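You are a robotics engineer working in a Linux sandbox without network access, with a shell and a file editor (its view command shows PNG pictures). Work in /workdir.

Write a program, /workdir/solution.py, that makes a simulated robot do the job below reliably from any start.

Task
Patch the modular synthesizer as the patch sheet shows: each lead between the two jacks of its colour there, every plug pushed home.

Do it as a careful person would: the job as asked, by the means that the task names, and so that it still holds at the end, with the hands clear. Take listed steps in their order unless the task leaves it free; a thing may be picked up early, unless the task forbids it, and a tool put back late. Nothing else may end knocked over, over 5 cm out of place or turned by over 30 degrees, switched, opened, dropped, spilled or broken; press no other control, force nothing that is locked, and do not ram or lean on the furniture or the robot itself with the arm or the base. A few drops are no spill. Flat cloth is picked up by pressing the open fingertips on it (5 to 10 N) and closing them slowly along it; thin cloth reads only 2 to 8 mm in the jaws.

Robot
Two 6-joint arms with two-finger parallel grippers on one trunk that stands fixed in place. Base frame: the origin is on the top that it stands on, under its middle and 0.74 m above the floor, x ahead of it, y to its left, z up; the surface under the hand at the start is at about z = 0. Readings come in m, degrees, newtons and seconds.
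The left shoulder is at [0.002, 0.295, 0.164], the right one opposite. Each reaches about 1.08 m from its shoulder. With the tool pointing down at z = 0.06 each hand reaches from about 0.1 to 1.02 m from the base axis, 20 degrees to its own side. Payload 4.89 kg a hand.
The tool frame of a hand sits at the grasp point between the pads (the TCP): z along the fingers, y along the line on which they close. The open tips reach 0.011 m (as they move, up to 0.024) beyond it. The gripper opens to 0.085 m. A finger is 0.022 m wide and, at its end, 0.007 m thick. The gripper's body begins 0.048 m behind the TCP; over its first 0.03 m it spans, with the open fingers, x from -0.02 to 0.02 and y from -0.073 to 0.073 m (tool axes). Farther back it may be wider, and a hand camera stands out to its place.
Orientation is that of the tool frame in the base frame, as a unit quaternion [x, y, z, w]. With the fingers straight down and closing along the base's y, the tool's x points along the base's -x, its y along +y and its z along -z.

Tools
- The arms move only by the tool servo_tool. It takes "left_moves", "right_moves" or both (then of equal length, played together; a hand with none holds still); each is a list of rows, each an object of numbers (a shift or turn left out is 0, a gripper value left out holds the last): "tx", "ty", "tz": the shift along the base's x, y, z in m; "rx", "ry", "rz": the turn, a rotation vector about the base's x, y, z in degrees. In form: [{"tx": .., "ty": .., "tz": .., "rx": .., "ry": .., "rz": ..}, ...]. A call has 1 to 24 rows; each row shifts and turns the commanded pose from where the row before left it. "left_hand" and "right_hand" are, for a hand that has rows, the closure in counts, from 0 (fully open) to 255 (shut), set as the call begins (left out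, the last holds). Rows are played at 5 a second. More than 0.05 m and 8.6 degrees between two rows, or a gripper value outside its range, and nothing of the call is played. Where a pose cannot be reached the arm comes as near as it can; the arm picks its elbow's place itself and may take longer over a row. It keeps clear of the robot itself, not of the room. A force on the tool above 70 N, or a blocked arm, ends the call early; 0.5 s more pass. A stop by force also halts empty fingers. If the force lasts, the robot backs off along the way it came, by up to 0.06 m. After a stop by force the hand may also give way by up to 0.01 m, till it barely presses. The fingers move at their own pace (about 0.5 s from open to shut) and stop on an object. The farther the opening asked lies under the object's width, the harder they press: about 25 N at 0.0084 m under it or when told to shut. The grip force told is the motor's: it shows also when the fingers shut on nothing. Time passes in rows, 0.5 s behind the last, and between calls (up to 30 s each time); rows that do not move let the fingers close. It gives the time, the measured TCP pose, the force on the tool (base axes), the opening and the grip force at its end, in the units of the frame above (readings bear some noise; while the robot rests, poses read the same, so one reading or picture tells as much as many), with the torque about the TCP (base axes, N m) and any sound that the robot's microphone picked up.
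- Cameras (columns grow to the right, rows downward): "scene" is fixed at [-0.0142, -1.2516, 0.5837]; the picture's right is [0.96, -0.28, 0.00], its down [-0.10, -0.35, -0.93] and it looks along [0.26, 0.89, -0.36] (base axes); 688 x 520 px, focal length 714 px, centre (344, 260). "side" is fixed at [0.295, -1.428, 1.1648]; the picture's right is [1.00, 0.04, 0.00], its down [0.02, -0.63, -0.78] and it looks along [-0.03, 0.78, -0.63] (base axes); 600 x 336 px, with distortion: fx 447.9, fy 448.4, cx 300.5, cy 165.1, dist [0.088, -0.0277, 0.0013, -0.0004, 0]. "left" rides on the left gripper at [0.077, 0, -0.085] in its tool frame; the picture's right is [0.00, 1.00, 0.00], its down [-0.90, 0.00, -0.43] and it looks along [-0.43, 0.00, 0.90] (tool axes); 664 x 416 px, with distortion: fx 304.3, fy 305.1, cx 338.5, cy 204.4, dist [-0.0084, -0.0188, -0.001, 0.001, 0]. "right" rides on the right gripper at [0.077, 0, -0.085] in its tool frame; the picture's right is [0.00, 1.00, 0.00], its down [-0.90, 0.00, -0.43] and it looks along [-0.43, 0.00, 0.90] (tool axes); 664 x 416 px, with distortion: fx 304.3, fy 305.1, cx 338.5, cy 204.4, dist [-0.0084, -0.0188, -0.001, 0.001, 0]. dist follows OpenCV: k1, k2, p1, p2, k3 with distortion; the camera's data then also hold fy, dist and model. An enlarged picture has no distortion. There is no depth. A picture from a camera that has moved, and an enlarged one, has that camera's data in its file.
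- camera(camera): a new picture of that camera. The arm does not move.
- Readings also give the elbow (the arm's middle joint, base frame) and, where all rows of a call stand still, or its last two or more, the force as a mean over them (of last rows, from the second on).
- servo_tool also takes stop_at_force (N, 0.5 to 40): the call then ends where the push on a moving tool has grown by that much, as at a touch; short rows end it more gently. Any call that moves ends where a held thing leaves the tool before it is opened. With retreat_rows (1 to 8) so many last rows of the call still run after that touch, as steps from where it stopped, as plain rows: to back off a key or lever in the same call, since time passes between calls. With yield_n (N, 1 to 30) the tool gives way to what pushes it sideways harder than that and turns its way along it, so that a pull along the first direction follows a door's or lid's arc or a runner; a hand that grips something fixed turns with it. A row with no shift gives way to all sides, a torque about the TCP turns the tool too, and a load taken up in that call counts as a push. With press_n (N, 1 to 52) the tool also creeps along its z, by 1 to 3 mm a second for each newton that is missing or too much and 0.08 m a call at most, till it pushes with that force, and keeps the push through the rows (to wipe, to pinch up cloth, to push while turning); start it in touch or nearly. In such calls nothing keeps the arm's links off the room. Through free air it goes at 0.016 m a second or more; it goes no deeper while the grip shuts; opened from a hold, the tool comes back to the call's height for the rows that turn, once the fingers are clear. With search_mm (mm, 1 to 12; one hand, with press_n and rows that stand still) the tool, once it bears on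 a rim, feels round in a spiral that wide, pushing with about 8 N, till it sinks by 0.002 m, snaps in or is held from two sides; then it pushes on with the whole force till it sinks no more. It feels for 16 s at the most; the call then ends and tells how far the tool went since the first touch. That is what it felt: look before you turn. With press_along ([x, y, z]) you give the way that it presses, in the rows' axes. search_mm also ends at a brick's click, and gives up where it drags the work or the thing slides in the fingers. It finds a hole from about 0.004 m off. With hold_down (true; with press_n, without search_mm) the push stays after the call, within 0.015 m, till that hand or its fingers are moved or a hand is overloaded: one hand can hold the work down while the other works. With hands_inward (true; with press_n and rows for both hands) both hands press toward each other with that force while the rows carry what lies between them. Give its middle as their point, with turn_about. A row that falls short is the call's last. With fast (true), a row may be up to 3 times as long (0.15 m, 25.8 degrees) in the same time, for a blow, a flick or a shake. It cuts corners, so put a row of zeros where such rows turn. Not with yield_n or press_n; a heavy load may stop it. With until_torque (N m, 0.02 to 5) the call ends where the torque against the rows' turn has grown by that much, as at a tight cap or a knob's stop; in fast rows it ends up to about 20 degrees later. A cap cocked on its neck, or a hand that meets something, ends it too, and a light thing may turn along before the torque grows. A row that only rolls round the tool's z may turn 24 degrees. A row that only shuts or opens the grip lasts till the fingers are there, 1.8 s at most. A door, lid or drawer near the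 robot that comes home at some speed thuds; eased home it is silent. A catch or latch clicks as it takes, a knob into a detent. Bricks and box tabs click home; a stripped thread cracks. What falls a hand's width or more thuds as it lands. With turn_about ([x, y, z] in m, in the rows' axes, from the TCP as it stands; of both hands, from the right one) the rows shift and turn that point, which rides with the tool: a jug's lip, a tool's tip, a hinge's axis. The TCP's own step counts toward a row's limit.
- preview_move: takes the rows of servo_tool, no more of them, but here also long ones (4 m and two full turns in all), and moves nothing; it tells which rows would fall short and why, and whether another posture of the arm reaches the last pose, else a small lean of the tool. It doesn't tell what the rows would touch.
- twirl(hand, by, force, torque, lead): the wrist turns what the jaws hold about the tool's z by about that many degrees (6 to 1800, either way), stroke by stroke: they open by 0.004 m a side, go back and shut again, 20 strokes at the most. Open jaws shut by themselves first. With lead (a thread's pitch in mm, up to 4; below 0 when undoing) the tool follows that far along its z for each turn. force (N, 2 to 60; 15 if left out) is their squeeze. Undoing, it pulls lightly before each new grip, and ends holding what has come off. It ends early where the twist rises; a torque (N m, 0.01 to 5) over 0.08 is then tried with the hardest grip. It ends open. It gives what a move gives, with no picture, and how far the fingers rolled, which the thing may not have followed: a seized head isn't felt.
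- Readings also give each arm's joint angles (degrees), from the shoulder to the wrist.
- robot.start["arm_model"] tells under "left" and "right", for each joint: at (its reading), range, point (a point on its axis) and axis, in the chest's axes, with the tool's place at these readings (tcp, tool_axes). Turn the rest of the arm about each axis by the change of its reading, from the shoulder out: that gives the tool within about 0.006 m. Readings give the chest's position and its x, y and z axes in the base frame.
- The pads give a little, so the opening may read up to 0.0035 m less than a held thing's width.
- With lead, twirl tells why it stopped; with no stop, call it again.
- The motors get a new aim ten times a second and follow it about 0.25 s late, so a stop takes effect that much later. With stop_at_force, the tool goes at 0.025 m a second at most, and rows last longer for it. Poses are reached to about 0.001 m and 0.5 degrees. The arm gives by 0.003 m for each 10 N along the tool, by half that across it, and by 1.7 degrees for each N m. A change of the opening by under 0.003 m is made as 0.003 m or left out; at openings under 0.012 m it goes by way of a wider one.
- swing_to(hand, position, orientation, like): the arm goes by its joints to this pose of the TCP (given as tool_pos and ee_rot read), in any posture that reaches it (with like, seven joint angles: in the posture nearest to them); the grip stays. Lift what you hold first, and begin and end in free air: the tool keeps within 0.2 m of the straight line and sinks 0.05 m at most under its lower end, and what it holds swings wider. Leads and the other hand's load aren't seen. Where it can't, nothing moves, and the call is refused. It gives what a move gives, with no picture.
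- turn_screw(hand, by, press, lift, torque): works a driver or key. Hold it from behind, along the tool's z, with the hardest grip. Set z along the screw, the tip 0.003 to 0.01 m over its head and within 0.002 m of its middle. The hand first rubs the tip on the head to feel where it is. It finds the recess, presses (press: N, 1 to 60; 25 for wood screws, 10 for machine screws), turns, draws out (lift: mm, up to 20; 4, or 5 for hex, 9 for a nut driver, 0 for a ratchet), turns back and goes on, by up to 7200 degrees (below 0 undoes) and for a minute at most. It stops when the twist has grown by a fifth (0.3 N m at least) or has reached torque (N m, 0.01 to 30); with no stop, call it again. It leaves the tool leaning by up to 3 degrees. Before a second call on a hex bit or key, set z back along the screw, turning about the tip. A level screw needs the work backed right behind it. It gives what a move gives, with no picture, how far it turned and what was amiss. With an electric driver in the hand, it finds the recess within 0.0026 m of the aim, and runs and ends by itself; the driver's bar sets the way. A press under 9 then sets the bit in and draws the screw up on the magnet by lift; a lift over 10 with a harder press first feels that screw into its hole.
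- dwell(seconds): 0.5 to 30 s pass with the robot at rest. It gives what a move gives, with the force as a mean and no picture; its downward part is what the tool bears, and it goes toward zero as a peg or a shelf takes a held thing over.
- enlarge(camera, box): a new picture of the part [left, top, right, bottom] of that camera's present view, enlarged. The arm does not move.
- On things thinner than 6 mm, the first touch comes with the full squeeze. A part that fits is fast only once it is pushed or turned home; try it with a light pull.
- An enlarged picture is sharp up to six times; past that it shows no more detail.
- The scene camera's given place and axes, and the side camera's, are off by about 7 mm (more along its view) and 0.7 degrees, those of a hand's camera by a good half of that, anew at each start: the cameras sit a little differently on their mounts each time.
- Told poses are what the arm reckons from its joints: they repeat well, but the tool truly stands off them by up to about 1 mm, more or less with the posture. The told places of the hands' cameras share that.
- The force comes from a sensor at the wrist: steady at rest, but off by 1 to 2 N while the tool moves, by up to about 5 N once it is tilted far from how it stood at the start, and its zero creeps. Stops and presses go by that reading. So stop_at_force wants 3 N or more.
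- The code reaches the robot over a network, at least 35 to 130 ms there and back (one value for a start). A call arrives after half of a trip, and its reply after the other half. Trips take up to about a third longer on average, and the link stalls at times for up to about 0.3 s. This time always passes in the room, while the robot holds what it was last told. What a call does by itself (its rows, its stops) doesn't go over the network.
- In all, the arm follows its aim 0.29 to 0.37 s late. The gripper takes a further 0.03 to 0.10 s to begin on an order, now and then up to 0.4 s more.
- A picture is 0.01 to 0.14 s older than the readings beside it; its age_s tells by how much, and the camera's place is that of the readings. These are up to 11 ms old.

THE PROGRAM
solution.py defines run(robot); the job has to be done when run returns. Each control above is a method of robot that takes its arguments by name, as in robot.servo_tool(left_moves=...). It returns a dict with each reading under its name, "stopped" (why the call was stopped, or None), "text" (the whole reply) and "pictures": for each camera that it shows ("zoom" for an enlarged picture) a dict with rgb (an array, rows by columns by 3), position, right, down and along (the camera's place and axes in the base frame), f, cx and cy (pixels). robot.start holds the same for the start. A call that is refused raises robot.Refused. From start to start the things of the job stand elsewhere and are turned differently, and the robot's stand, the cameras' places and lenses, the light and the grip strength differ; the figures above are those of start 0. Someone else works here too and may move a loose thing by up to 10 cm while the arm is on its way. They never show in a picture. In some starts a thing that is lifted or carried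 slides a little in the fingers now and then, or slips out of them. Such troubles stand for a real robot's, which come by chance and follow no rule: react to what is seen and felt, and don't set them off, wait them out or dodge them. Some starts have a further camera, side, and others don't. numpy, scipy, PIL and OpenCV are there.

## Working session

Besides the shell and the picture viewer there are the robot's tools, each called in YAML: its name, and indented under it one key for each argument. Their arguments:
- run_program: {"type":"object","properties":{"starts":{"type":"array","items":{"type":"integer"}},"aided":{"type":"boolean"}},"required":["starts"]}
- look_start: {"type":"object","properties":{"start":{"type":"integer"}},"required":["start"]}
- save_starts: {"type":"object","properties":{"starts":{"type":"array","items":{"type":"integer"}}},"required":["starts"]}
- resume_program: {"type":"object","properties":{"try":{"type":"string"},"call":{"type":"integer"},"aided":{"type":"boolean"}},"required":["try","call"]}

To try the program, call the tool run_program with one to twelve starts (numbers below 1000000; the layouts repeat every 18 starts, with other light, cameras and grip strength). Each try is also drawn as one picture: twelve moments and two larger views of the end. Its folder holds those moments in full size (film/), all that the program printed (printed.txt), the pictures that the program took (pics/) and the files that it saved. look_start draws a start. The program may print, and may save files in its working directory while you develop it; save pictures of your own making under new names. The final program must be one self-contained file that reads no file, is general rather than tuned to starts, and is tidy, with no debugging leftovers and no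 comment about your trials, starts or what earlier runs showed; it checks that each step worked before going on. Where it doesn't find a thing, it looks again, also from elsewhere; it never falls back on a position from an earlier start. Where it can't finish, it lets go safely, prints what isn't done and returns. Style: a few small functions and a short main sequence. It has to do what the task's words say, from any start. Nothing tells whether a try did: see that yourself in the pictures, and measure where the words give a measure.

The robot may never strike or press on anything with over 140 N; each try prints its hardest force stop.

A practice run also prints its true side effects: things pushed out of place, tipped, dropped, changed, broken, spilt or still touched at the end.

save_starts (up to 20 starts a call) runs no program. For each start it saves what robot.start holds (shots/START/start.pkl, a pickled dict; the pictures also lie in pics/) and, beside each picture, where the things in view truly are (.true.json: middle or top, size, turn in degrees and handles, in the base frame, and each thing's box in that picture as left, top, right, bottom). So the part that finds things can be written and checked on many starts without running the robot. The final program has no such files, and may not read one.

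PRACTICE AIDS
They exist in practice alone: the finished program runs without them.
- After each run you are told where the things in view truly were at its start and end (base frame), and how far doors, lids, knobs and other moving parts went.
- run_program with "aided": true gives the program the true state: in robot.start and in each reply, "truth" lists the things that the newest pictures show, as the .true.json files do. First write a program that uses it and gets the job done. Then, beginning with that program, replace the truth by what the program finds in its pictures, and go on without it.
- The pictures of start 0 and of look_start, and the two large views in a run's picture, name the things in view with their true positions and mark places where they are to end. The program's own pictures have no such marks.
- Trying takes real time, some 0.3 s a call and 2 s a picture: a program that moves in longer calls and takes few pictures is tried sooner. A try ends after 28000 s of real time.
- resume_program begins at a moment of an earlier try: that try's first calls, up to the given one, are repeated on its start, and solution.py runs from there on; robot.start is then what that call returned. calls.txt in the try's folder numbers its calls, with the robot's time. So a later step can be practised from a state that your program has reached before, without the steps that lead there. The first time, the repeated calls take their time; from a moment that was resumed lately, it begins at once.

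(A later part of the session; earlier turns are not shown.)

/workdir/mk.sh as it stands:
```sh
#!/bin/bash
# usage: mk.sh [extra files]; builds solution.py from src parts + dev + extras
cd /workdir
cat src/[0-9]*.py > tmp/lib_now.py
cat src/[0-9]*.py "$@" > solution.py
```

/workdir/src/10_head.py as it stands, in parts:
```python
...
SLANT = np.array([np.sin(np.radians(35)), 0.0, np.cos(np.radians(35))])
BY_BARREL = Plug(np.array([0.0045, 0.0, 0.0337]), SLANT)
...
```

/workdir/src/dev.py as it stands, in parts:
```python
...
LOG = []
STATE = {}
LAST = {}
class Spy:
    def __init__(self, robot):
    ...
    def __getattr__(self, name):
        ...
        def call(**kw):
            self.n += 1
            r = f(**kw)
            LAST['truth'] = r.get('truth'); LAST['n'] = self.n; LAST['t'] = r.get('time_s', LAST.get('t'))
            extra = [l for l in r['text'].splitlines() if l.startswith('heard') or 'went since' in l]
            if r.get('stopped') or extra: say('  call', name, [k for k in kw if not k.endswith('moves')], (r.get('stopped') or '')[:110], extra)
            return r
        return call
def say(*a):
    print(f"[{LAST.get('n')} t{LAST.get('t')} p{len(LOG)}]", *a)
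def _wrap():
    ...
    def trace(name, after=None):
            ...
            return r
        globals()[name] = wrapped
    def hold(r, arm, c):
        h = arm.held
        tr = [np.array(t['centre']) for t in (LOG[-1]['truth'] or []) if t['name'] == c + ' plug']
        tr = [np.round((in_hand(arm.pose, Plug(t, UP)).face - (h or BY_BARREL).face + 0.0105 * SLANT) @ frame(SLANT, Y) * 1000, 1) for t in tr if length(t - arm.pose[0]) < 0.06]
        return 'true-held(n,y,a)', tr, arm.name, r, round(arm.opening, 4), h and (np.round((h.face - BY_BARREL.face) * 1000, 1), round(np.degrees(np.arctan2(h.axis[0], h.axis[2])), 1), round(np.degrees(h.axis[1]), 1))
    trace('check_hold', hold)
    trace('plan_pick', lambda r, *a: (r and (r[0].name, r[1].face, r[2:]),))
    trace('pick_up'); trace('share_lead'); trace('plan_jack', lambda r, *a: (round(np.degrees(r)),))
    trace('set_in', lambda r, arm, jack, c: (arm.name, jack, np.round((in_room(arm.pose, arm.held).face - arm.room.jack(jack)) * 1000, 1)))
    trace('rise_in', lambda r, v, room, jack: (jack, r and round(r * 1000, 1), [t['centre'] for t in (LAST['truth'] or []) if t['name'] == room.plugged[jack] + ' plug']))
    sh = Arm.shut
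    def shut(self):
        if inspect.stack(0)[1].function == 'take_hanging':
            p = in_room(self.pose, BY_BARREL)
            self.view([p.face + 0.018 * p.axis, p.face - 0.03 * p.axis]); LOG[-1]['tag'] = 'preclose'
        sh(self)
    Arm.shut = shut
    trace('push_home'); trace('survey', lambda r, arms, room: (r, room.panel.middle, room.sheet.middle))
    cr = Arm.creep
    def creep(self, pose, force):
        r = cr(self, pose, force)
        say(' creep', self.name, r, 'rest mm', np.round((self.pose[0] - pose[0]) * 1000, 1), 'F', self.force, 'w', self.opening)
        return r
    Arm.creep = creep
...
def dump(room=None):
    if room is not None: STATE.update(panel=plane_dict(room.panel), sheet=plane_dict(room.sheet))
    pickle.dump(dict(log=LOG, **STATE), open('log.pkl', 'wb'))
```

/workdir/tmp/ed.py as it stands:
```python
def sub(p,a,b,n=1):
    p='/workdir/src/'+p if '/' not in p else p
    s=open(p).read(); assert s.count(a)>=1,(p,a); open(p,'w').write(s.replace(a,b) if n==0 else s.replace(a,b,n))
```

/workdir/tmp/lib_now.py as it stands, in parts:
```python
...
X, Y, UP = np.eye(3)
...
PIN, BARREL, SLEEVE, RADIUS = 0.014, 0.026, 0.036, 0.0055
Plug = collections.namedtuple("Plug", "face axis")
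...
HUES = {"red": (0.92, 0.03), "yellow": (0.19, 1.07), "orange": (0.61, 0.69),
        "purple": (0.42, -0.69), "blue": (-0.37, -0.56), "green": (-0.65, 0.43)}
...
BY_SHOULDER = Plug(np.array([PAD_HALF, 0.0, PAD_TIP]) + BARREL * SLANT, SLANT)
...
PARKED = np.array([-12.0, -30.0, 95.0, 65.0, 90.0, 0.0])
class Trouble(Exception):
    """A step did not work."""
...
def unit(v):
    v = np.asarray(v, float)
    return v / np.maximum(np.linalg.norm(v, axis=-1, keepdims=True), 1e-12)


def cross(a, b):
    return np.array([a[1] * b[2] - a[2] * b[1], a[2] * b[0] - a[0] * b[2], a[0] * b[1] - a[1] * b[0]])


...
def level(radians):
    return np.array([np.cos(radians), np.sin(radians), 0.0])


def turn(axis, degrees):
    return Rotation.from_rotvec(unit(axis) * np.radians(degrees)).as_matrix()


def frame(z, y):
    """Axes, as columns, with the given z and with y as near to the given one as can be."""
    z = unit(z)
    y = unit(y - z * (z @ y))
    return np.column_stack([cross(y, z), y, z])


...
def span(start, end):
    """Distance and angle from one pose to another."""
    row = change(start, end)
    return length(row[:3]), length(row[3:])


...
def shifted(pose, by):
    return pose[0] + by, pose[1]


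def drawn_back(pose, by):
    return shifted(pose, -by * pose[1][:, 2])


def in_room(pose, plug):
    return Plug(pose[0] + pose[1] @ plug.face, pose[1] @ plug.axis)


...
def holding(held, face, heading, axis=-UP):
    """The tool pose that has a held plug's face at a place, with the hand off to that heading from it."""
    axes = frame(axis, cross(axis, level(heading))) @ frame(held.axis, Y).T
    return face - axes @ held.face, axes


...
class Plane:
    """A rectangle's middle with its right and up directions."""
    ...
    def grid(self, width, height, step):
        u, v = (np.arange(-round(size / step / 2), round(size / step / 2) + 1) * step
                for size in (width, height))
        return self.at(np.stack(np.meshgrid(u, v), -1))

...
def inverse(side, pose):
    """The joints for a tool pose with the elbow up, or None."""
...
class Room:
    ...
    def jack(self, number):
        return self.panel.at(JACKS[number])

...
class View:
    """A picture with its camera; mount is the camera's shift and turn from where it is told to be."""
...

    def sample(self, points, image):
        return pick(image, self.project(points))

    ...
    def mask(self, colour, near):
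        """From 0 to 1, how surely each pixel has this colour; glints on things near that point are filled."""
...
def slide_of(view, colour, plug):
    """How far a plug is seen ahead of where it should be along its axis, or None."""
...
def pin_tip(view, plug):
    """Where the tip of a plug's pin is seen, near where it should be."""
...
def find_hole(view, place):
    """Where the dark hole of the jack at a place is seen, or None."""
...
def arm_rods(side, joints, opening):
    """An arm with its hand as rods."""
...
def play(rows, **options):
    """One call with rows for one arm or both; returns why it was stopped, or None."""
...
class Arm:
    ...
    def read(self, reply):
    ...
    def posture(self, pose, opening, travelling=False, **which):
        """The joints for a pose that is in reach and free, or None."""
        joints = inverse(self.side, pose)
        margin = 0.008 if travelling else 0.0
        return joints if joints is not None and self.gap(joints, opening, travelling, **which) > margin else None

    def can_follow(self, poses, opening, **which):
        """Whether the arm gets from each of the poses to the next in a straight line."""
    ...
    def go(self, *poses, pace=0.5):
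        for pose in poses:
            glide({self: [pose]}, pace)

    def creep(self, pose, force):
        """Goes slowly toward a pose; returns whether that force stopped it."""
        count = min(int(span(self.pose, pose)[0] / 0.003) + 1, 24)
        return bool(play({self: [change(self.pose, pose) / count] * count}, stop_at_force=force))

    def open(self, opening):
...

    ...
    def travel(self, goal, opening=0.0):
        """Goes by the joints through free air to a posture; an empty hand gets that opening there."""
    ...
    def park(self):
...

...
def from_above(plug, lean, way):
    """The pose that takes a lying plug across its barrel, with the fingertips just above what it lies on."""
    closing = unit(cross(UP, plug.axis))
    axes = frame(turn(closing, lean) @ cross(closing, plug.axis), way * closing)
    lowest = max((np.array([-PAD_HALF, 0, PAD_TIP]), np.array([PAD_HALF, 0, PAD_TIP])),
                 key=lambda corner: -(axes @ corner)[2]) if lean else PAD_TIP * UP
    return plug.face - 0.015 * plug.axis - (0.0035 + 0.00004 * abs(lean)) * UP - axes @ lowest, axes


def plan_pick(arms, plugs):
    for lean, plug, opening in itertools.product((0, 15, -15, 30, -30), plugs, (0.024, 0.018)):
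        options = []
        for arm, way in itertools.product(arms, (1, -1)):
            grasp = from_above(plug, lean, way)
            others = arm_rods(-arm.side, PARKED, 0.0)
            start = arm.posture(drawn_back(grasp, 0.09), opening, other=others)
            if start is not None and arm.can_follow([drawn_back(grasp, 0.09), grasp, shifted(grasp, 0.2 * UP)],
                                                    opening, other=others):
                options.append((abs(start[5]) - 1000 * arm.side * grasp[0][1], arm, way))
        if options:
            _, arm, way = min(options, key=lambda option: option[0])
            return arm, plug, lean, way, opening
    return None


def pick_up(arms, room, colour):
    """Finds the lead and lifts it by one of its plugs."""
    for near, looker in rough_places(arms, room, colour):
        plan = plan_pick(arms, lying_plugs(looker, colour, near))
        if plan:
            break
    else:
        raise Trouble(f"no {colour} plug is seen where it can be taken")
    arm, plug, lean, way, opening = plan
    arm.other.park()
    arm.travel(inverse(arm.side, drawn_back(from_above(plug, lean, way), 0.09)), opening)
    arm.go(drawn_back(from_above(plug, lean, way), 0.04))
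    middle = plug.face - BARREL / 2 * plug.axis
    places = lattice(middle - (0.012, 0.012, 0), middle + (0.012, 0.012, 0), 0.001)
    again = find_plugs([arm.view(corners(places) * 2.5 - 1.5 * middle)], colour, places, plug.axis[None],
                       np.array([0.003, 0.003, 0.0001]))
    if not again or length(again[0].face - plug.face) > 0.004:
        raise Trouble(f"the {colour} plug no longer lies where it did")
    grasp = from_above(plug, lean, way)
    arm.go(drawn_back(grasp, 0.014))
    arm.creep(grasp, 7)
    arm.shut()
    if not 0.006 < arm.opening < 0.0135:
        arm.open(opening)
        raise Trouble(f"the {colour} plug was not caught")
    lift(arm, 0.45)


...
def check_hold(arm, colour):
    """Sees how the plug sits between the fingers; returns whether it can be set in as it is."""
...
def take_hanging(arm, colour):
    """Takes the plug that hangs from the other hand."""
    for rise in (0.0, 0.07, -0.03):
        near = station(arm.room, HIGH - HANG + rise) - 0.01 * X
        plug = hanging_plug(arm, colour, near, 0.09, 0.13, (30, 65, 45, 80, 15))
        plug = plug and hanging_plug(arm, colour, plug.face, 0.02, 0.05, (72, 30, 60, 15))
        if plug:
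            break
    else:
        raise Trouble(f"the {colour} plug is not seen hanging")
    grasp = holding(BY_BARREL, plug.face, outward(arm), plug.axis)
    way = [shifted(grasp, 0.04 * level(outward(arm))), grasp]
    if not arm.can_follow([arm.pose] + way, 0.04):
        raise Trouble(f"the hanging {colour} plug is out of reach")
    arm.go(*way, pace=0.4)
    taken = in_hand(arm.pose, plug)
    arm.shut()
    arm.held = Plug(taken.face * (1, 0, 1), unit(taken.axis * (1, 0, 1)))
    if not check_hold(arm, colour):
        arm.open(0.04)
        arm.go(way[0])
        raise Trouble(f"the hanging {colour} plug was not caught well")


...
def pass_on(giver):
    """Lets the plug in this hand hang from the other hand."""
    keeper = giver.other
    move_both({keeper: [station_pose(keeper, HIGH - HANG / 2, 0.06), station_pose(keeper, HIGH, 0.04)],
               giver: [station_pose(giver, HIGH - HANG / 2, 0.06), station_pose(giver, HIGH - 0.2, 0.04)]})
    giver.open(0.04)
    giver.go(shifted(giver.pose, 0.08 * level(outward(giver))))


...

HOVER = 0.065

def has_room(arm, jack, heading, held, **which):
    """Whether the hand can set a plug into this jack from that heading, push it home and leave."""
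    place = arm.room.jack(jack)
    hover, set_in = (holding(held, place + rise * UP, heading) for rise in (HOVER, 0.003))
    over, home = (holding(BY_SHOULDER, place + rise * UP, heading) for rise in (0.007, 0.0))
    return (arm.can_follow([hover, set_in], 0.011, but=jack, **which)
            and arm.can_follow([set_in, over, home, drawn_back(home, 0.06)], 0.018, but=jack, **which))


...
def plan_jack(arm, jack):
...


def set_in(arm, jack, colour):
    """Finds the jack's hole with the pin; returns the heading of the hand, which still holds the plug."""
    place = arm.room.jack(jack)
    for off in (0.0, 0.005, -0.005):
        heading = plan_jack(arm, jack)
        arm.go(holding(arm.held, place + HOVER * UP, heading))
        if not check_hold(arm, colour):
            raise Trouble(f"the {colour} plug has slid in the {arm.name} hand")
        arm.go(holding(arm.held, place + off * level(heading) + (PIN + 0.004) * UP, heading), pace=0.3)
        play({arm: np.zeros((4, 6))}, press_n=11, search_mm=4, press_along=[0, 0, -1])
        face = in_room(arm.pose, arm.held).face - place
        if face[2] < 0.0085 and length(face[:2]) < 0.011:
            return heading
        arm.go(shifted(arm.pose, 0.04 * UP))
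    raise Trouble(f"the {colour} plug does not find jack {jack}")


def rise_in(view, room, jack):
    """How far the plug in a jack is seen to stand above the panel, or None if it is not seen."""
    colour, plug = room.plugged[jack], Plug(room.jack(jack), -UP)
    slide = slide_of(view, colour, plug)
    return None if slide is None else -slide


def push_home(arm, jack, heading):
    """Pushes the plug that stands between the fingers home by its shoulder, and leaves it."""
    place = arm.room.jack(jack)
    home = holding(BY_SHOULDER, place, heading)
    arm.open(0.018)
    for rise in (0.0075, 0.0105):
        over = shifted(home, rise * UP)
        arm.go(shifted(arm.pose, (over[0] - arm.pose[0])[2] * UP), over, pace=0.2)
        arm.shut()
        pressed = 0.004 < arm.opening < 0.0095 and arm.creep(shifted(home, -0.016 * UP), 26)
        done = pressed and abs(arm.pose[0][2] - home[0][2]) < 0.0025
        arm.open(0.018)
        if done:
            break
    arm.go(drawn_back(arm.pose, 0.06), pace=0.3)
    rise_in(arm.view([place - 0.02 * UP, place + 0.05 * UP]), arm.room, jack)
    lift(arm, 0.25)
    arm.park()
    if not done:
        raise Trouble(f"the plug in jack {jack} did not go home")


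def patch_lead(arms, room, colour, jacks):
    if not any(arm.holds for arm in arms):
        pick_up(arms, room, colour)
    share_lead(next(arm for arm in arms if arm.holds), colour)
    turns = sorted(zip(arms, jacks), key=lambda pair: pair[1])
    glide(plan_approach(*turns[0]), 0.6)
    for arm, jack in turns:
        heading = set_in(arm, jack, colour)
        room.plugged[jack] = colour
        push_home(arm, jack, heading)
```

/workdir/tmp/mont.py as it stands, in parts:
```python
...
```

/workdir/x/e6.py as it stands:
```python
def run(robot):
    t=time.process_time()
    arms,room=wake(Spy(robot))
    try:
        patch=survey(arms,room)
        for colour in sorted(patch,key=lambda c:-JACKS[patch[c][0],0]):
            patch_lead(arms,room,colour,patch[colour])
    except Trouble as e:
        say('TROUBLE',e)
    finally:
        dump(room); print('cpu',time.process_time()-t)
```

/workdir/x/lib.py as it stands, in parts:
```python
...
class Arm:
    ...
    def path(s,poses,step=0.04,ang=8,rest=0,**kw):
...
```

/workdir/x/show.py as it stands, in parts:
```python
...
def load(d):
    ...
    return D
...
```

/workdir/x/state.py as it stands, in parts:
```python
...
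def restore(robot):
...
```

```bash
cd /workdir && python - <<'E'
import sys; sys.path.insert(0,'tmp')
from ed import sub
sub('40_arm.py','min(int(span(self.pose, pose)[0] / 0.003) + 1, 24)','min(int(span(self.pose, pose)[0] / 0.0012) + 1, 24)')
sub('20_view.py','''    def sample(self''','''    def on_level(self, point, height):
        """The place at that height which is seen in line with a point."""
        return self.eye + (point - self.eye) * (height - self.eye[2]) / (point[2] - self.eye[2])

    def sample(self''')
sub('60_work.py','''    for lean, plug, opening in itertools.product((0, 15, -15, 30, -30), plugs, (0.024, 0.018)):
        options = []
        for arm, way in itertools.product(arms, (1, -1)):
            grasp = from_above(plug, lean, way)
            others = arm_rods(-arm.side, PARKED, 0.0)
            start = arm.posture(drawn_back(grasp, 0.09), opening, other=others)
            if start is not None and arm.can_follow([drawn_back(grasp, 0.09), grasp, shifted(grasp, 0.2 * UP)],
                                                    opening, other=others):
                options.append((abs(start[5]) - 1000 * arm.side * grasp[0][1], arm, way))
        if options:
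            _, arm, way = min(options, key=lambda option: option[0])
            return arm, plug, lean, way, opening
    return None
''','''    """An arm, a plug, a grasp and an opening that will do, if possible with the cord away from the camera."""
    for way, lean, plug, opening in itertools.product((1, -1), (0, 15, -15, 30, -30), plugs, (0.024, 0.018)):
        grasp = from_above(plug, lean, way)
        for arm in sorted(arms, key=lambda arm: -arm.side * plug.face[1]):
            if arm.can_follow([drawn_back(grasp, 0.09), grasp, shifted(grasp, 0.2 * UP)], opening,
                              other=arm_rods(-arm.side, PARKED, 0.0)):
                return arm, plug, grasp, opening
    return None
''')
sub('60_work.py','''    closing = unit(cross(UP, plug.axis))
    axes = frame(turn(closing, lean) @ cross(closing, plug.axis), way * closing)
''','''    closing = unit(cross(plug.axis, UP))
    axes = frame(turn(closing, lean) @ cross(plug.axis, closing), way * closing)
''')
sub('60_work.py','''    arm, plug, lean, way, opening = plan
    arm.other.park()
    arm.travel(inverse(arm.side, drawn_back(from_above(plug, lean, way), 0.09)), opening)
    arm.go(drawn_back(from_above(plug, lean, way), 0.04))
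''','''    arm, plug, grasp, opening = plan
    arm.other.park()
    arm.travel(inverse(arm.side, drawn_back(grasp, 0.09)), opening)
    arm.go(drawn_back(grasp, 0.04))
''')
sub('60_work.py','''plug.face) > 0.004:''','''plug.face) > 0.006:''')
sub('60_work.py','''    grasp = from_above(plug, lean, way)
    arm.go(drawn_back(grasp, 0.014))''','''    arm.go(drawn_back(grasp, 0.014))''')
sub('60_work.py','giver.go(shifted(giver.pose, 0.08 *','giver.go(shifted(giver.pose, 0.12 *')
sub('60_work.py','for rise in (0.0, 0.07, -0.03):','for rise in (0.0, -0.05, 0.06, 0.0):')
s=open('src/60_work.py').read()
a=s.index('def set_in'); b=s.index('def rise_in')
s=s[:a]+'''def take_aim(arm, jack, heading, colour):
    """Stands the pin on the panel just behind the jack and looks; returns the pose that has it on the hole."""
    place = arm.room.jack(jack)
    behind = holding(arm.held, place - BEHIND * level(heading) + PIN * UP, heading)
    arm.go(shifted(behind, 0.004 * UP), pace=0.3)
    if not arm.creep(shifted(behind, -0.006 * UP), 3):
        raise Trouble(f"the {colour} plug does not meet the panel")
    view = arm.view([place + 0.014 * level(heading), place + 0.02 * UP])
    plug = in_room(arm.pose, arm.held)
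    slide = slide_of(view, colour, plug) or 0.0
    tip = view.on_level(pin_tip(view, Plug(plug.face + slide * plug.axis, plug.axis)), place[2])
    hole = find_hole(view, place)
    return shifted(arm.pose, (place if hole is None else hole) - tip)


def set_in(arm, jack, colour):
    """Sets the held plug into a jack; returns the jack's place as the hand has it, and the hand's heading."""
    place, heading = arm.room.jack(jack), plan_jack(arm, jack)
    arm.go(holding(arm.held, place + HOVER * UP, heading))
    if not check_hold(arm, colour):
        raise Trouble(f"the {colour} plug has slid in the {arm.name} hand")
    aim = take_aim(arm, jack, heading, colour)
    toward, aside = level(heading), level(heading + np.pi / 2)
    for along, across in ((0, 0), (1.3, 0), (-1.3, 0), (0, 1), (0, -1), (2.6, 0), (-2.6, 0)):
        over = shifted(aim, (along * toward + across * aside + 2 * UP) / 1000)
        arm.go(shifted(arm.pose, (over[0] - arm.pose[0])[2] * UP), over, pace=0.2)
        arm.creep(shifted(over, -0.014 * UP), 6)
        if (aim[0] - arm.pose[0])[2] > 0.006:
            return place + aside * ((in_room(arm.pose, arm.held).face - place) @ aside), heading
    raise Trouble(f"the {colour} plug does not find jack {jack}")


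'''+s[b:]
s=s.replace('HOVER = 0.065','HOVER, BEHIND = 0.065, 0.007')
s=s.replace('''def push_home(arm, jack, heading):''','''def push_home(arm, jack, place, heading):''').replace('''    place = arm.room.jack(jack)
    home = holding(BY_SHOULDER, place, heading)''','''    home = holding(BY_SHOULDER, place, heading)''')
s=s.replace('''        heading = set_in(arm, jack, colour)
        room.plugged[jack] = colour
        push_home(arm, jack, heading)''','''        place, heading = set_in(arm, jack, colour)
        room.plugged[jack] = colour
        push_home(arm, jack, place, heading)''')
s=s.replace('''    over, home = (holding(BY_SHOULDER, place + rise * UP, heading) for rise in (0.007, 0.0))
    return (arm.can_follow([hover, set_in], 0.011, but=jack, **which)''','''    behind = holding(held, place - BEHIND * level(heading) + PIN * UP, heading)
    over, home = (holding(BY_SHOULDER, place + rise * UP, heading) for rise in (0.007, 0.0))
    return (arm.can_follow([hover, behind, set_in], 0.011, but=jack, **which)''')
open('src/60_work.py','w').write(s)
sub('dev.py',"(r and (r[0].name, r[1].face, r[2:]),)","(r and (r[0].name, r[1].face, np.round(r[2][1].T @ r[1].axis, 2), r[3]),)")
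sub('dev.py',"    trace('push_home');","    trace('find_hole', lambda r, v, p: (r is not None and np.round((r - p) * 1000, 1),))\n    trace('pin_tip', lambda r, v, p: (np.round((r - p.face - PIN * p.axis) * 1000, 1),))\n    trace('take_aim', lambda r, arm, jack, h, c: (np.round(np.array([level(h), level(h + np.pi / 2), UP]) @ (in_room(r, arm.held).face - arm.room.jack(jack) - PIN * UP) * 1000, 1),))\n    trace('push_home');")
sub('dev.py',"if r.get('stopped') or extra: say(","if r.get('stopped') and 'stop_at_force' not in kw or extra: say(")
sub('dev.py',"        if inspect.stack(0)[1].function == 'take_hanging':","        if PRECLOSE and inspect.stack(0)[1].function == 'take_hanging':")
sub('dev.py',"LAST = {}","LAST = {}\nPRECLOSE = False")
sub('dev.py','''def say(*a):
    print(f"[{LAST.get('n')} t{LAST.get('t')} p{len(LOG)}]", *a)''','''TRACE = open('trace.txt', 'w')
def say(*a):
    line = ' '.join([f"[{LAST.get('n')} t{LAST.get('t')} p{len(LOG)}]", *map(str, a)]).replace('np.float64', '').replace('np.int64', '').replace('array', '')
    TRACE.write(line + '\\n'); TRACE.flush()
    if 'TROUBLE' in line: print(line)''')
E
python - <<'E'
import sys; sys.path.insert(0,'/workdir/tmp')
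import subprocess; subprocess.run('./mk.sh src/dev.py x/e6.py',shell=True,cwd='/workdir')
from lib_now import *
p=Plug(np.array([.3,.2,.0055]),unit([.3,-1,0]))
for lean in (0,15): print(from_above(p,lean,1)[1].T@p.axis, from_above(p,lean,1))
E
```

```text
[1.00000000e+00 4.04328838e-17 0.00000000e+00] (array([0.29568978, 0.21436739, 0.0258    ]), array([[ 0.28734789, -0.95782629,  0.        ],
       [-0.95782629, -0.28734789,  0.        ],
       [ 0.        ,  0.        , -1.        ]]))
[9.65925826e-01 4.04328838e-17 2.58819045e-01] (array([0.29697287, 0.21009042, 0.02723604]), array([[ 2.77556744e-01, -9.57826285e-01,  7.43711054e-02],
       [-9.25189146e-01, -2.87347886e-01, -2.47903685e-01],
       [ 2.58819045e-01,  6.22125049e-18, -9.65925826e-01]]))
```

run_program:
  starts: [0,2]
  aided: true

```text
start 0: the program ran to its end; ended at 283 s after 156 calls; force stops 0; side effects: mod orange a is still touched; picture: runs/018_start0/film.png
truly, at the start (base frame, m): red patch lead middle [0.156, 0.16, 0.003]; yellow patch lead middle [0.265, -0.345, 0.003]; yellow plug middle [0.207, -0.272, 0.006], turned -169.0 degrees; yellow plug middle [0.241, -0.25, 0.006], turned 42.0 degrees; blue patch lead middle [0.482, -0.374, 0.003]; blue plug middle [0.496, -0.278, 0.006], turned 60.0 degrees; blue plug middle [0.534, -0.292, 0.006], turned 131.0 degrees; green patch lead middle [0.373, -0.461, 0.003]; green plug middle [0.31, -0.387, 0.006], turned 169.0 degrees; green plug middle [0.345, -0.368, 0.006], turned -172.0 degrees; orange patch lead middle [0.398, 0.259, 0.003]; orange plug middle [0.382, 0.164, 0.006], turned -1.0 degrees; purple patch lead middle [0.381, -0.389, 0.007]; purple plug middle [0.353, -0.296, 0.006],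 turned 175.0 degrees; purple plug middle [0.393, -0.295, 0.006], turned 23.0 degrees; patch sheet middle [0.594, 0.02, 0.133], turned -84.0 degrees
truly, at the end (base frame, m): red patch lead middle [0.156, 0.16, 0.003]; red plug middle [0.139, 0.064, 0.006], turned 143.0 degrees; red plug middle [0.179, 0.066, 0.006], turned 149.0 degrees; yellow patch lead middle [0.265, -0.345, 0.003]; yellow plug middle [0.207, -0.272, 0.006], turned -169.0 degrees; yellow plug middle [0.241, -0.25, 0.006], turned 42.0 degrees; blue patch lead middle [0.482, -0.374, 0.003]; blue plug middle [0.496, -0.278, 0.006], turned 60.0 degrees; blue plug middle [0.534, -0.292, 0.006], turned 131.0 degrees; green patch lead middle [0.373, -0.461, 0.003]; green plug middle [0.31, -0.387, 0.006], turned 169.0 degrees; green plug middle [0.345, -0.368, 0.006], turned -172.0 degrees; orange patch lead middle [0.347, -0.203, 0.089]; orange plug middle [0.364, -0.234, 0.073], turned -154.0 degrees; orange plug middle [0.326, -0.146, 0.059], turned -124.0 degrees; purple patch lead middle [0.381, -0.389, 0.007]
[156 t283.3 p44] set_in TROUBLE the orange plug does not find jack 19
[156 t283.3 p44] TROUBLE the orange plug does not find jack 19
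cpu 10.640113956

start 2: the program ran to its end; ended at 231 s after 127 calls; force stops 0; side effects: mod orange a is still touched; mod orange b is still touched; picture: runs/018_start2/film.png
truly, at the start (base frame, m): red patch lead middle [0.198, 0.231, 0.003]; red plug middle [0.153, 0.145, 0.006], turned 125.0 degrees; red plug middle [0.191, 0.134, 0.006], turned 131.0 degrees; yellow patch lead middle [0.089, -0.194, 0.003]; yellow plug middle [0.055, -0.104, 0.006], turned 153.0 degrees; yellow plug middle [0.094, -0.098, 0.006], turned 27.0 degrees; blue patch lead middle [0.523, -0.281, 0.003]; blue plug middle [0.483, -0.192, 0.006], turned 93.0 degrees; blue plug middle [0.522, -0.183, 0.006], turned 163.0 degrees; green patch lead middle [0.202, -0.218, 0.003]; green plug middle [0.156, -0.133, 0.006], turned 53.0 degrees; green plug middle [0.195, -0.122, 0.006], turned 159.0 degrees; orange patch lead middle [0.338, 0.361, 0.003]; orange plug middle [0.342, 0.264, 0.006], turned 146.0 degrees; orange plug middle [0.381, 0.273, 0.006], turned 35.0 degrees; purple patch lead middle [0.403, -0.281, 0.003]
truly, at the end (base frame, m): red patch lead middle [0.198, 0.231, 0.003]; red plug middle [0.153, 0.145, 0.006], turned 125.0 degrees; red plug middle [0.191, 0.134, 0.006], turned 131.0 degrees; yellow patch lead middle [0.089, -0.194, 0.003]; yellow plug middle [0.055, -0.104, 0.006], turned 153.0 degrees; yellow plug middle [0.094, -0.098, 0.006], turned 27.0 degrees; blue patch lead middle [0.523, -0.281, 0.003]; blue plug middle [0.483, -0.192, 0.006], turned 93.0 degrees; blue plug middle [0.522, -0.183, 0.006], turned 163.0 degrees; green patch lead middle [0.202, -0.218, 0.003]; green plug middle [0.156, -0.133, 0.006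], turned 53.0 degrees; green plug middle [0.195, -0.122, 0.006], turned 159.0 degrees; orange patch lead middle [0.22, -0.047, 0.137]; orange plug middle [0.196, -0.114, 0.153], turned -99.0 degrees; orange plug middle [0.278, 0.003, 0.073], turned -162.0 degrees; purple patch lead middle [0.403, -0.281, 0.003]
[127 t230.6 p37] set_in TROUBLE the orange plug does not find jack 6
[127 t230.6 p37] TROUBLE the orange plug does not find jack 6
cpu 10.044473327999999
```

```bash
cd /workdir; tail -32 runs/018_start0/trace.txt | cut -c1-200; echo; tail -22 runs/018_start2/trace.txt | cut -c1-200; python x/show.py 018_start0 3 0.7 "[37,38,39,41,42,43]"; cp tmp/a.png tmp/b.png;  python x/show.py 018_start2 3 0.7 "[34,35,36]"; python tmp/mont.py tmp/c.png 1 1 tmp/b.png tmp/a.png
```

```text
[98 t186.5 p35]  find hanging_plug orange ['0.90 [0.2209 0.0003 0.2117] [ 0.28  0.05 -0.96] err [1.  0.3 1.2]']
[103 t193.1 p37]  find hanging_plug orange ['0.86 [0.221  0.0001 0.2114] [ 0.26  0.   -0.97] err [ 0.7 -0.1  1.5]']
[107 t200.0 p38] check_hold true-held(n,y,a) [([-0.1, -0.1, -1.3])] left True 0.0109 (([-0.5, -0. ,  0.2]), (35.1), (0.0))
[108 t200.0 p39] check_hold true-held(n,y,a) [([ 0.5,  0.2, -2.1])] right True 0.0109 (([-0.4,  0. ,  0. ]), (35.4), (-0.0))
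[108 t200.0 p39] share_lead
[110 t211.6 p39] plan_jack 135
[112 t212.8 p40] check_hold true-held(n,y,a) [([ 0.4, -0.6, -1.8])] left True 0.0109 (([-0.2,  0. ,  0.6]), (35.1), (0.0))
[114 t217.2 p40]  creep left True rest mm [0.2 0.1 4.8] F [ 1.1  1.3 -0.3] w 0.0109
[115 t217.2 p41] pin_tip [-0.4 -0.4 -0. ]
[115 t217.2 p41] find_hole [-1.  -0.8  0. ]
[115 t217.2 p41] take_aim [-1.8  0.7 -1.2]
[118 t222.4 p41]  creep left True rest mm [-0.2 -0.   5.7] F [ 0.3  0.6 -1.1] w 0.0109
[118 t222.4 p41] set_in left 6 [ 0.6 -1.8  6.6]
[123 t232.6 p41]   call servo_tool ['stop_at_force'] stopped in row 19 (left hand): the force on the tool changed by as much as was asked; the commanded pose now l ['heard: snap']
[123 t232.6 p41]  creep left True rest mm [ 0.8 -0.9 15.2] F [2.  0.2 0.2] w 0.0081
[126 t236.3 p42] rise_in 6 0.8 [[0.276, -0.263, 0.153], [0.326, -0.145, 0.059]]
[130 t246.5 p42] push_home
[130 t246.5 p42] plan_jack -105
[132 t250.0 p43] check_hold true-held(n,y,a) [([ 0. ,  0.3, -1.7])] right True 0.0109 (([-0.7,  0. , -0.4]), (35.4), (-0.0))
[134 t254.4 p43]  creep right True rest mm [ 0.3 -0.1  4.5] F [-0.5 -1.3  1. ] w 0.0109
[135 t254.4 p44] pin_tip [ 1.1 -0.3  0.5]
[135 t254.4 p44] find_hole [ 0.8 -4.4  0. ]
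[135 t254.4 p44] take_aim [ 1.8  0.8 -1.5]
[138 t259.3 p44]  creep right True rest mm [-0.1 -0.7  8.4] F [-0.9 -1.9  1.3] w 0.0109
[141 t263.7 p44]  creep right True rest mm [0.4 0.5 8.4] F [-0.9  0.   0.5] w 0.0109
[144 t267.6 p44]  creep right True rest mm [ 0.  -0.2 11.9] F [-0.9 -1.3 -0.4] w 0.0109
[147 t271.4 p44]  creep right True rest mm [-0.   0.3 11.2] F [-0.6 -1.6 -0.4] w 0.0109
[150 t275.4 p44]  creep right True rest mm [ 0.8 -0.4 10.9] F [ 0.  -1.7 -0.5] w 0.0109
[153 t279.5 p44]  creep right True rest mm [ 0.2  0.7 11.1] F [-0.6 -0.5 -0.3] w 0.0109
[156 t283.3 p44]  creep right True rest mm [ 0.3  0.1 12.1] F [-1.  -1.  -0.3] w 0.0109
[156 t283.3 p44] set_in TROUBLE the orange plug does not find jack 19
[156 t283.3 p44] TROUBLE the orange plug does not find jack 19

[81 t159.0 p29] check_hold true-held(n,y,a) [([-0.7, -0.1, -2.1])] right True 0.0107 (([-0.2,  0. ,  0.2]), (34.9), (-0.0))
[81 t159.0 p29] check_hold true-held(n,y,a) [([4.9, 0.6, 3.4])] left False 0.0107 None
[89 t172.6 p31]  find hanging_plug orange ['0.99 [0.1989 0.0031 0.2166] [ 0.37 -0.23 -0.9 ] err [ 1.  -1.5  1.9]']
[94 t178.6 p33]  find hanging_plug orange ['0.95 [0.1987 0.0034 0.2165] [ 0.37 -0.2  -0.91] err [ 1.2 -1.5  2. ]']
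[98 t186.0 p34] check_hold true-held(n,y,a) [([-0.1, -0.4, -1.6])] left True 0.0107 (([ 0.2,  0. , -0.4]), (34.8), (-0.0))
[99 t186.0 p35] check_hold true-held(n,y,a) [([-0.6,  0.1, -1.7])] right True 0.0107 (([-0.2,  0. ,  0.1]), (34.9), (-0.0))
[99 t186.0 p35] share_lead
[101 t196.8 p35] plan_jack 135
[103 t197.8 p36] check_hold true-held(n,y,a) [([-0.3,  0.2, -1.4])] left True 0.0107 (([ 0.2,  0. , -0.5]), (34.8), (-0.0))
[105 t201.9 p36]  creep left True rest mm [0.5 0.3 5. ] F [1.4 0.3 0.7] w 0.0107
[106 t201.9 p37] pin_tip [-0.  -0.   0.7]
[106 t201.9 p37] find_hole [-1.   0.3  0. ]
[106 t201.9 p37] take_aim [-0.1  0.4 -1. ]
[109 t206.1 p37]  creep left True rest mm [-0.4 -0.1 10.3] F [ 1.6  1.1 -0.5] w 0.0107
[112 t210.7 p37]  creep left True rest mm [ 0.6 -0.4  6.4] F [ 0.9 -0.2 -0.8] w 0.0107
[115 t214.4 p37]  creep left True rest mm [ 0.4  0.3 11.8] F [ 1.5 -0.5 -0.1] w 0.0107
[118 t218.3 p37]  creep left True rest mm [0.4 1.  9.9] F [1.3 0.4 0.7] w 0.0107
[121 t222.9 p37]  creep left True rest mm [-0.9 -0.3  6.1] F [ 1.3 -0.6 -0.6] w 0.0107
[124 t227.0 p37]  creep left True rest mm [-0.6  0.4 12.2] F [1.1 0.3 0.6] w 0.0107
[127 t230.6 p37]  creep left True rest mm [ 0.4 -0.3 12.2] F [0.9 1.1 0.3] w 0.0107
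[127 t230.6 p37] set_in TROUBLE the orange plug does not find jack 6
[127 t230.6 p37] TROUBLE the orange plug does not find jack 6
44
37
```

View /workdir/tmp/c.png

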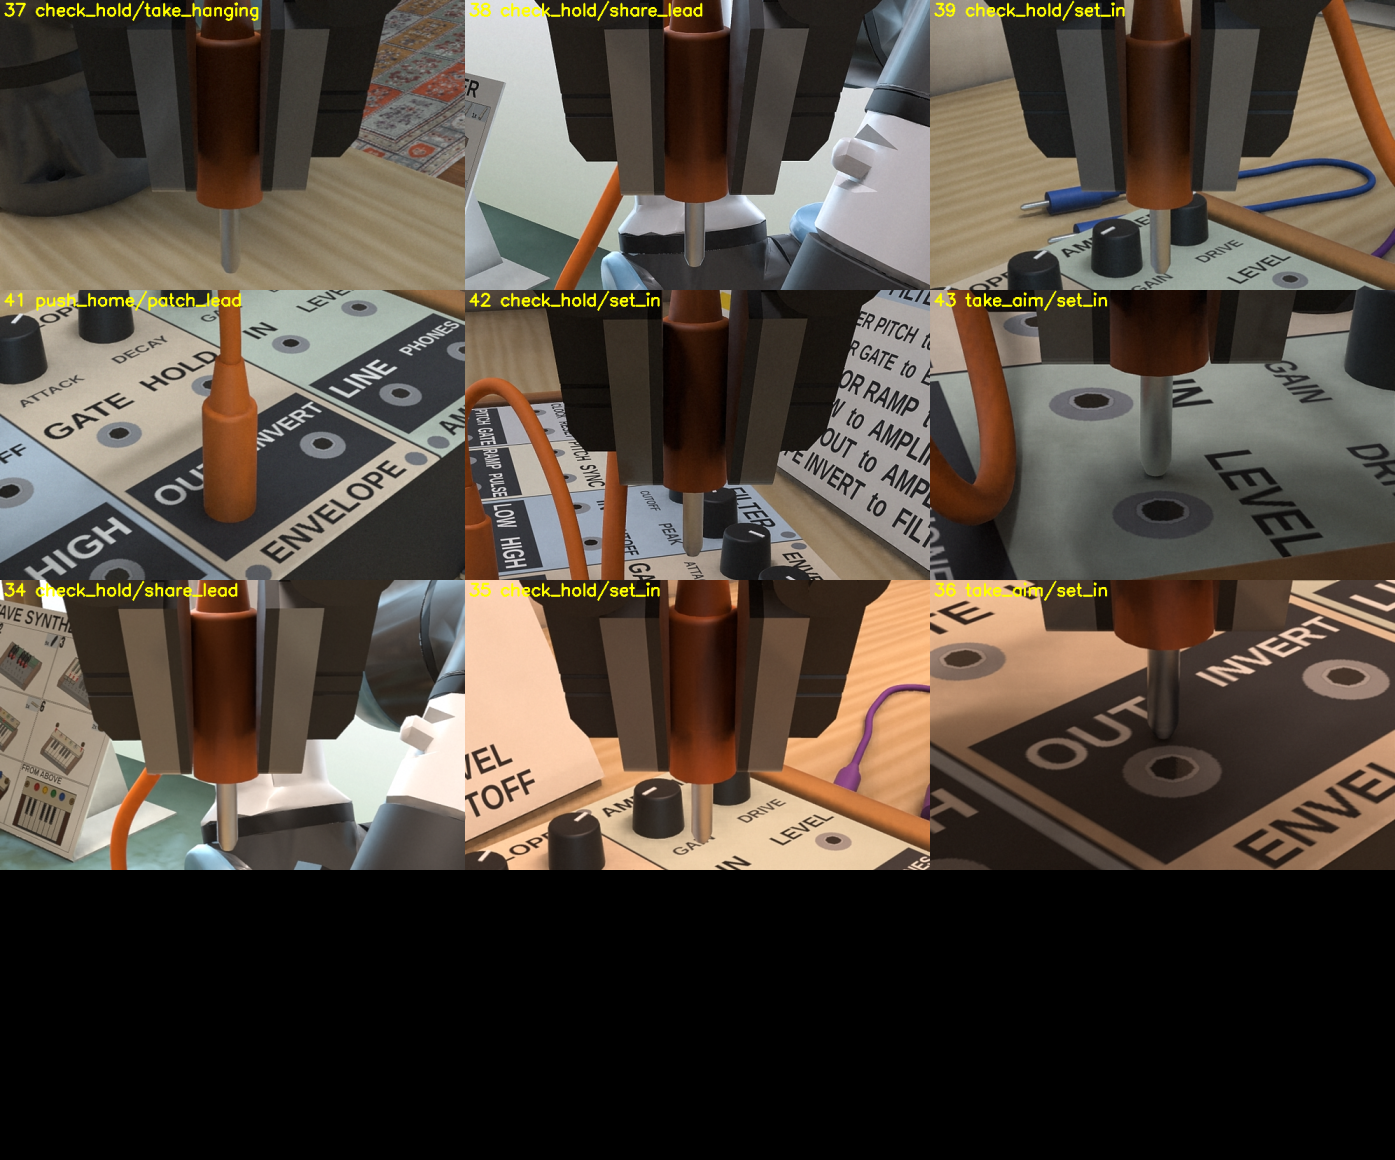

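```bash
cd /workdir && python x/state.py 018_start2 > x/st.py; cat > x/e7.py <<'E'
def run(robot):
    arms,room=restore(robot); arm=arms[0]
    arm.held=Plug(BY_BARREL.face+np.array([0.0002,0,-0.0005]),SLANT); h=np.radians(135)
    try:
        for k,jack in enumerate((6,16,5,15,6,16)):
            place=room.jack(jack)
            arm.go(holding(arm.held,place+0.03*UP,h))
            check_hold(arm,'orange')
            aim=take_aim(arm,jack,h,'orange')
            over=shifted(aim,0.002*UP)
            arm.go(shifted(arm.pose,(over[0]-arm.pose[0])[2]*UP),over,pace=0.2)
            if k%2==0 and k<4 or k==5:
                for i in range(3):
                    arm.creep((np.r_[arm.pose[0][:2],aim[0][2]-0.012],arm.pose[1]),9)
                    if i==0: say(arm.told[:600])
                    say('DEPTH creep',np.round((aim[0]-arm.pose[0])*1000,1))
            else:
                play({arm:np.zeros((4,6))},press_n=10,search_mm=2,press_along=[0,0,-1])
                say('DEPTH search',np.round((aim[0]-arm.pose[0])*1000,1),arm.force)
            arm.go(shifted(arm.pose,0.025*UP),pace=0.3)
    except Trouble as e: say('TROUBLE',e)
    finally: dump(room)
E
./mk.sh src/dev.py x/st.py x/e7.py
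```

```text
(no output)
```

resume_program:
  try: "runs/018_start2"
  call: 103
  aided: true

```text
start 2: the program ran to its end; ended at 306 s after 63 calls; force stops 0; side effects: mod orange a is still touched; mod orange b is still touched; picture: runs/019_start2/film.png
truly, at the start (base frame, m): red patch lead middle [0.198, 0.231, 0.003]; red plug middle [0.153, 0.145, 0.006], turned 125.0 degrees; red plug middle [0.191, 0.134, 0.006], turned 131.0 degrees; yellow patch lead middle [0.089, -0.194, 0.003]; yellow plug middle [0.055, -0.104, 0.006], turned 153.0 degrees; yellow plug middle [0.094, -0.098, 0.006], turned 27.0 degrees; blue patch lead middle [0.523, -0.281, 0.003]; blue plug middle [0.483, -0.192, 0.006], turned 93.0 degrees; blue plug middle [0.522, -0.183, 0.006], turned 163.0 degrees; green patch lead middle [0.202, -0.218, 0.003]; green plug middle [0.156, -0.133, 0.006], turned 53.0 degrees; green plug middle [0.195, -0.122, 0.006], turned 159.0 degrees; orange patch lead middle [0.338, 0.361, 0.003]; orange plug middle [0.342, 0.264, 0.006], turned 146.0 degrees; orange plug middle [0.381, 0.273, 0.006], turned 35.0 degrees; purple patch lead middle [0.403, -0.281, 0.003]
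truly, at the end (base frame, m): red patch lead middle [0.198, 0.231, 0.003]; red plug middle [0.153, 0.145, 0.006], turned 125.0 degrees; red plug middle [0.191, 0.134, 0.006], turned 131.0 degrees; yellow patch lead middle [0.089, -0.194, 0.003]; yellow plug middle [0.055, -0.104, 0.006], turned 153.0 degrees; yellow plug middle [0.094, -0.098, 0.006], turned 27.0 degrees; blue patch lead middle [0.523, -0.281, 0.003]; blue plug middle [0.483, -0.192, 0.006], turned 93.0 degrees; blue plug middle [0.522, -0.183, 0.006], turned 163.0 degrees; green patch lead middle [0.202, -0.218, 0.003]; green plug middle [0.156, -0.133, 0.006], turned 53.0 degrees; green plug middle [0.195, -0.122, 0.006], turned 159.0 degrees; orange patch lead middle [0.246, -0.045, 0.147]; orange plug middle [0.196, -0.114, 0.153], turned -99.0 degrees; orange plug middle [0.314, 0.003, 0.09], turned -161.0 degrees; purple patch lead middle [0.403, -0.281, 0.003]
```

```bash
cd /workdir; grep -v "creep left" $(ls -d runs/* | tail -1)/trace.txt | cut -c1-330
```

```text
[5 t200.6 p1] check_hold true-held(n,y,a) [([ 0.3, -0.6, -2.3])] left True 0.0107 (([ 0.5,  0. , -0.1]), (35.0), (0.0))
[8 t204.1 p2] pin_tip [0.1 0.1 0.7]
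[8 t204.1 p2] find_hole [-0.9  0.4  0. ]
[8 t204.1 p2] take_aim [-0.   0.5 -1.7]
[11 t209.7 p2] time_s: 209.7
left_tool_pos: [0.2649, 0.0158, 0.0821]
left_ee_rot: [0.364, 0.881, -0.115, 0.28]
left_ft_force: [0.8, 1.1, 8.3]
left_moment: [-0.17, -0.02, -0.13]
left_grip_width: 0.0107
left_finger_force: 21.5
left_joint angles: [46.5, 8.5, 0.0, 149.0, 192.8, 91.0, 1.2]
left_elbow: [0.098, 0.3701, 0.584]
right_tool_pos: [0.2007, -0.1303, 0.1712]
right_ee_rot: [0.757, -0.58, -0.237, -0.184]
right_ft_force: [-1.0, 0.2, -2.0]
right_moment: [0.06, -0.06, -0.05]
right_grip_width: 0.0107
right_finger_force: 22.1
right_joint angles: [6.8, -42.2, 0.0, 146.9, 99.2, 55.5, -99.9]
right_elbow: [-0.2239, -
[11 t209.7 p2] DEPTH creep [ 0.2 -0.1  8.4]
[12 t211.1 p2] DEPTH creep [ 0.3 -0.4  9.3]
[13 t212.4 p2]   call servo_tool ['stop_at_force']  ['heard: snap']
[13 t212.4 p2] DEPTH creep [-0.1 -0.1 13.4]
[14 t213.8 p2]   call servo_tool []  ['heard: pop']
[16 t215.3 p3] check_hold true-held(n,y,a) [([ 0.1, -1.1, -1.5])] left True 0.0107 (([ 0.3,  0. , -0.4]), (35.0), (0.0))
[19 t218.7 p4] pin_tip [-0.2 -0.2  0.6]
[19 t218.7 p4] find_hole [-0.7  0.1  0. ]
[19 t218.7 p4] take_aim [-0.7  0.1 -1.1]
[22 t224.5 p4]   call servo_tool ['press_n', 'search_mm', 'press_along'] stopped in row 4 (left hand): it sank and bears again, or is held from two sides; the commanded pose is now th ['the left tool went since the first touch: [-0.0008, 0.0001, -0.0055]']
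[22 t224.5 p4] DEPTH search [ 1.  -0.4  9.5] [ 2.3 -0.5  0.7]
[25 t227.6 p5] check_hold true-held(n,y,a) [([-0.3,  0. , -2.2])] left True 0.0107 (([ 0.5,  0. , -0.1]), (35.0), (0.0))
[28 t231.0 p6] pin_tip [-0.1 -0.1  0.8]
[28 t231.0 p6] find_hole [-0.9  0.8  0. ]
[28 t231.0 p6] take_aim [ 0.1 -0.1 -1.6]
[31 t236.8 p6] time_s: 236.8
left_tool_pos: [0.2652, 0.0462, 0.0822]
left_ee_rot: [0.365, 0.881, -0.116, 0.277]
left_ft_force: [1.4, 0.7, 0.4]
left_moment: [-0.07, 0.05, -0.1]
left_grip_width: 0.0107
left_finger_force: 21.6
left_joint angles: [41.8, 4.9, 0.0, 153.3, 193.2, 88.1, -2.6]
left_elbow: [0.083, 0.39, 0.5869]
right_tool_pos: [0.2007, -0.1303, 0.1712]
right_ee_rot: [0.757, -0.58, -0.237, -0.184]
right_ft_force: [-0.9, 0.4, -1.7]
right_moment: [0.01, -0.06, -0.05]
right_grip_width: 0.0107
right_finger_force: 21.4
right_joint angles: [6.8, -42.2, 0.0, 146.9, 99.2, 55.5, -99.9]
right_elbow: [-0.2239, -0
[31 t236.8 p6] DEPTH creep [ 0.4 -0.2  8.5]
[32 t238.1 p6] DEPTH creep [ 0.5 -0.3  8.6]
[33 t239.3 p6] DEPTH creep [ 0.7 -0.4  9.9]
[36 t242.2 p7] check_hold true-held(n,y,a) [([ 0.2, -0.5, -1.4])] left True 0.0107 (([ 0.3,  0. , -0.3]), (35.0), (0.0))
[39 t245.6 p8] pin_tip [-0.  -0.   0.6]
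[39 t245.6 p8] find_hole [-0.6  0.8  0. ]
[39 t245.6 p8] take_aim [-0.2 -0.2 -1.5]
[42 t264.7 p8]   call servo_tool ['press_n', 'search_mm', 'press_along'] stopped in row 4 (left hand): it sank and bears again, or is held from two sides; the commanded pose is now th ['the left tool went since the first touch: [-0.0002, -0.0013, -0.0058]']
[42 t264.7 p8] DEPTH search [ 0.5  1.2 10. ] [1.3 0.5 0.2]
[45 t267.9 p9] check_hold true-held(n,y,a) [([ 0.6, -0. , -1.7])] left True 0.0107 (([ 0.2,  0. , -0.5]), (35.0), (0.0))
[48 t271.2 p10] pin_tip [0.3 0.3 0.1]
[48 t271.2 p10] find_hole [-0.9  0.2  0. ]
[48 t271.2 p10] take_aim [-1.6  0.9 -1.2]
[51 t289.5 p10]   call servo_tool ['press_n', 'search_mm', 'press_along'] stopped in row 4 (left hand): it sank and bears again, or is held from two sides; the commanded pose is now th ['the left tool went since the first touch: [-0.0003, -0.0005, -0.0056]']
[51 t289.5 p10] DEPTH search [ 0.8  0.  10.5] [1.4 1.6 0.4]
[54 t292.4 p11] check_hold true-held(n,y,a) [([ 0.5, -0.9, -2.3])] left True 0.0107 (([ 0.1,  0. , -0.6]), (35.0), (0.0))
[57 t295.9 p12] pin_tip [-0.2 -0.2 -0.4]
[57 t295.9 p12] find_hole [-0.7 -0.   0. ]
[57 t295.9 p12] take_aim [-2.9  0.2 -1.5]
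[60 t300.7 p12] time_s: 300.7
left_tool_pos: [0.304, 0.0137, 0.086]
left_ee_rot: [0.365, 0.882, -0.113, 0.277]
left_ft_force: [1.1, -0.1, 1.0]
left_moment: [0.0, -0.01, -0.07]
left_grip_width: 0.0107
left_finger_force: 21.9
left_joint angles: [41.6, 9.1, 0.0, 146.0, 189.9, 88.2, -2.9]
left_elbow: [0.106, 0.37, 0.584]
right_tool_pos: [0.2007, -0.1303, 0.1712]
right_ee_rot: [0.757, -0.58, -0.237, -0.184]
right_ft_force: [-0.9, 0.7, -1.9]
right_moment: [-0.01, -0.07, -0.04]
right_grip_width: 0.0107
right_finger_force: 21.3
right_joint angles: [6.8, -42.2, 0.0, 146.9, 99.3, 55.5, -99.9]
right_elbow: [-0.2239, -0.
[60 t300.7 p12] DEPTH creep [ 0.1 -0.2  4.3]
[61 t302.1 p12] DEPTH creep [ 0.1 -0.2  5.9]
[62 t304.1 p12] DEPTH creep [ 0.4 -0.2  7.1]
```

```bash
cd /workdir && cat > tmp/t9.py <<'E'
import sys; sys.path[:0]=['/workdir/tmp','/workdir/x']
from lib_now import *
from show import load
from mont import mont
np.set_printoptions(precision=2,suppress=True,linewidth=200)
ims=[]
for run in sys.argv[1:]:
  D=load(run); L=D['log']
  for i,e in enumerate(L):
    if not e['tag'].startswith('take_aim'): continue
    v=View(e['pic'],e['mount'],e['white'])
    p=in_room(e['tool'],BY_BARREL)
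    col=max(HUES,key=lambda c:v.sample(np.array([p.face-s*p.axis for s in (0.001,0.002,0.003)]),v.mask(c,p.face)).sum())
    s=slide_of(v,col,p); p=Plug(p.face+s*p.axis,p.axis)
    tip=pin_tip(v,p)
    print(run,i,col,'slide %.2f'%(s*1000),(tip-p.face-PIN*p.axis)*1000)
    aside=unit(cross(p.axis,v.eye-p.face))
    im=v.sample(Plane(p.face+0.01*p.axis,aside,p.axis).grid(0.012,0.024,0.00006),v.rgb)[...,::-1].copy()
    d=tip-p.face-0.01*p.axis
    cv2.circle(im,(int(100+d@aside/0.00006),int(200+d@p.axis/0.00006)),2,(0,255,0),-1)
    y=int(200+(-0.01+0.0055*0.445)/0.00006); cv2.line(im,(90,y),(110,y),(0,255,255),1)
    ims.append(np.uint8(np.clip(im*(110/im.mean()),0,255)))
cv2.imwrite('/workdir/tmp/a.png',np.vstack([np.hstack((ims[k:k+9]+[ims[0]*0]*9)[:9]) for k in range(0,len(ims),9)]))
E
python tmp/t9.py 018_start0 018_start2 019_start2
```

```text
018_start0 40 orange slide -0.00 [-0.42 -0.43 -0.05]
018_start0 43 orange slide -0.80 [ 1.1  -0.33  0.45]
018_start2 36 orange slide 0.10 [-0.03 -0.04  0.75]
019_start2 1 orange slide 0.10 [0.07 0.08 0.8 ]Traceback (most recent call last):
  File "/workdir/tmp/t9.py", line 14, in <module>
    s=slide_of(v,col,p); p=Plug(p.face+s*p.axis,p.axis)
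                                       ~^~~~~~~
TypeError: unsupported operand type(s) for *: 'NoneType' and 'float'
```

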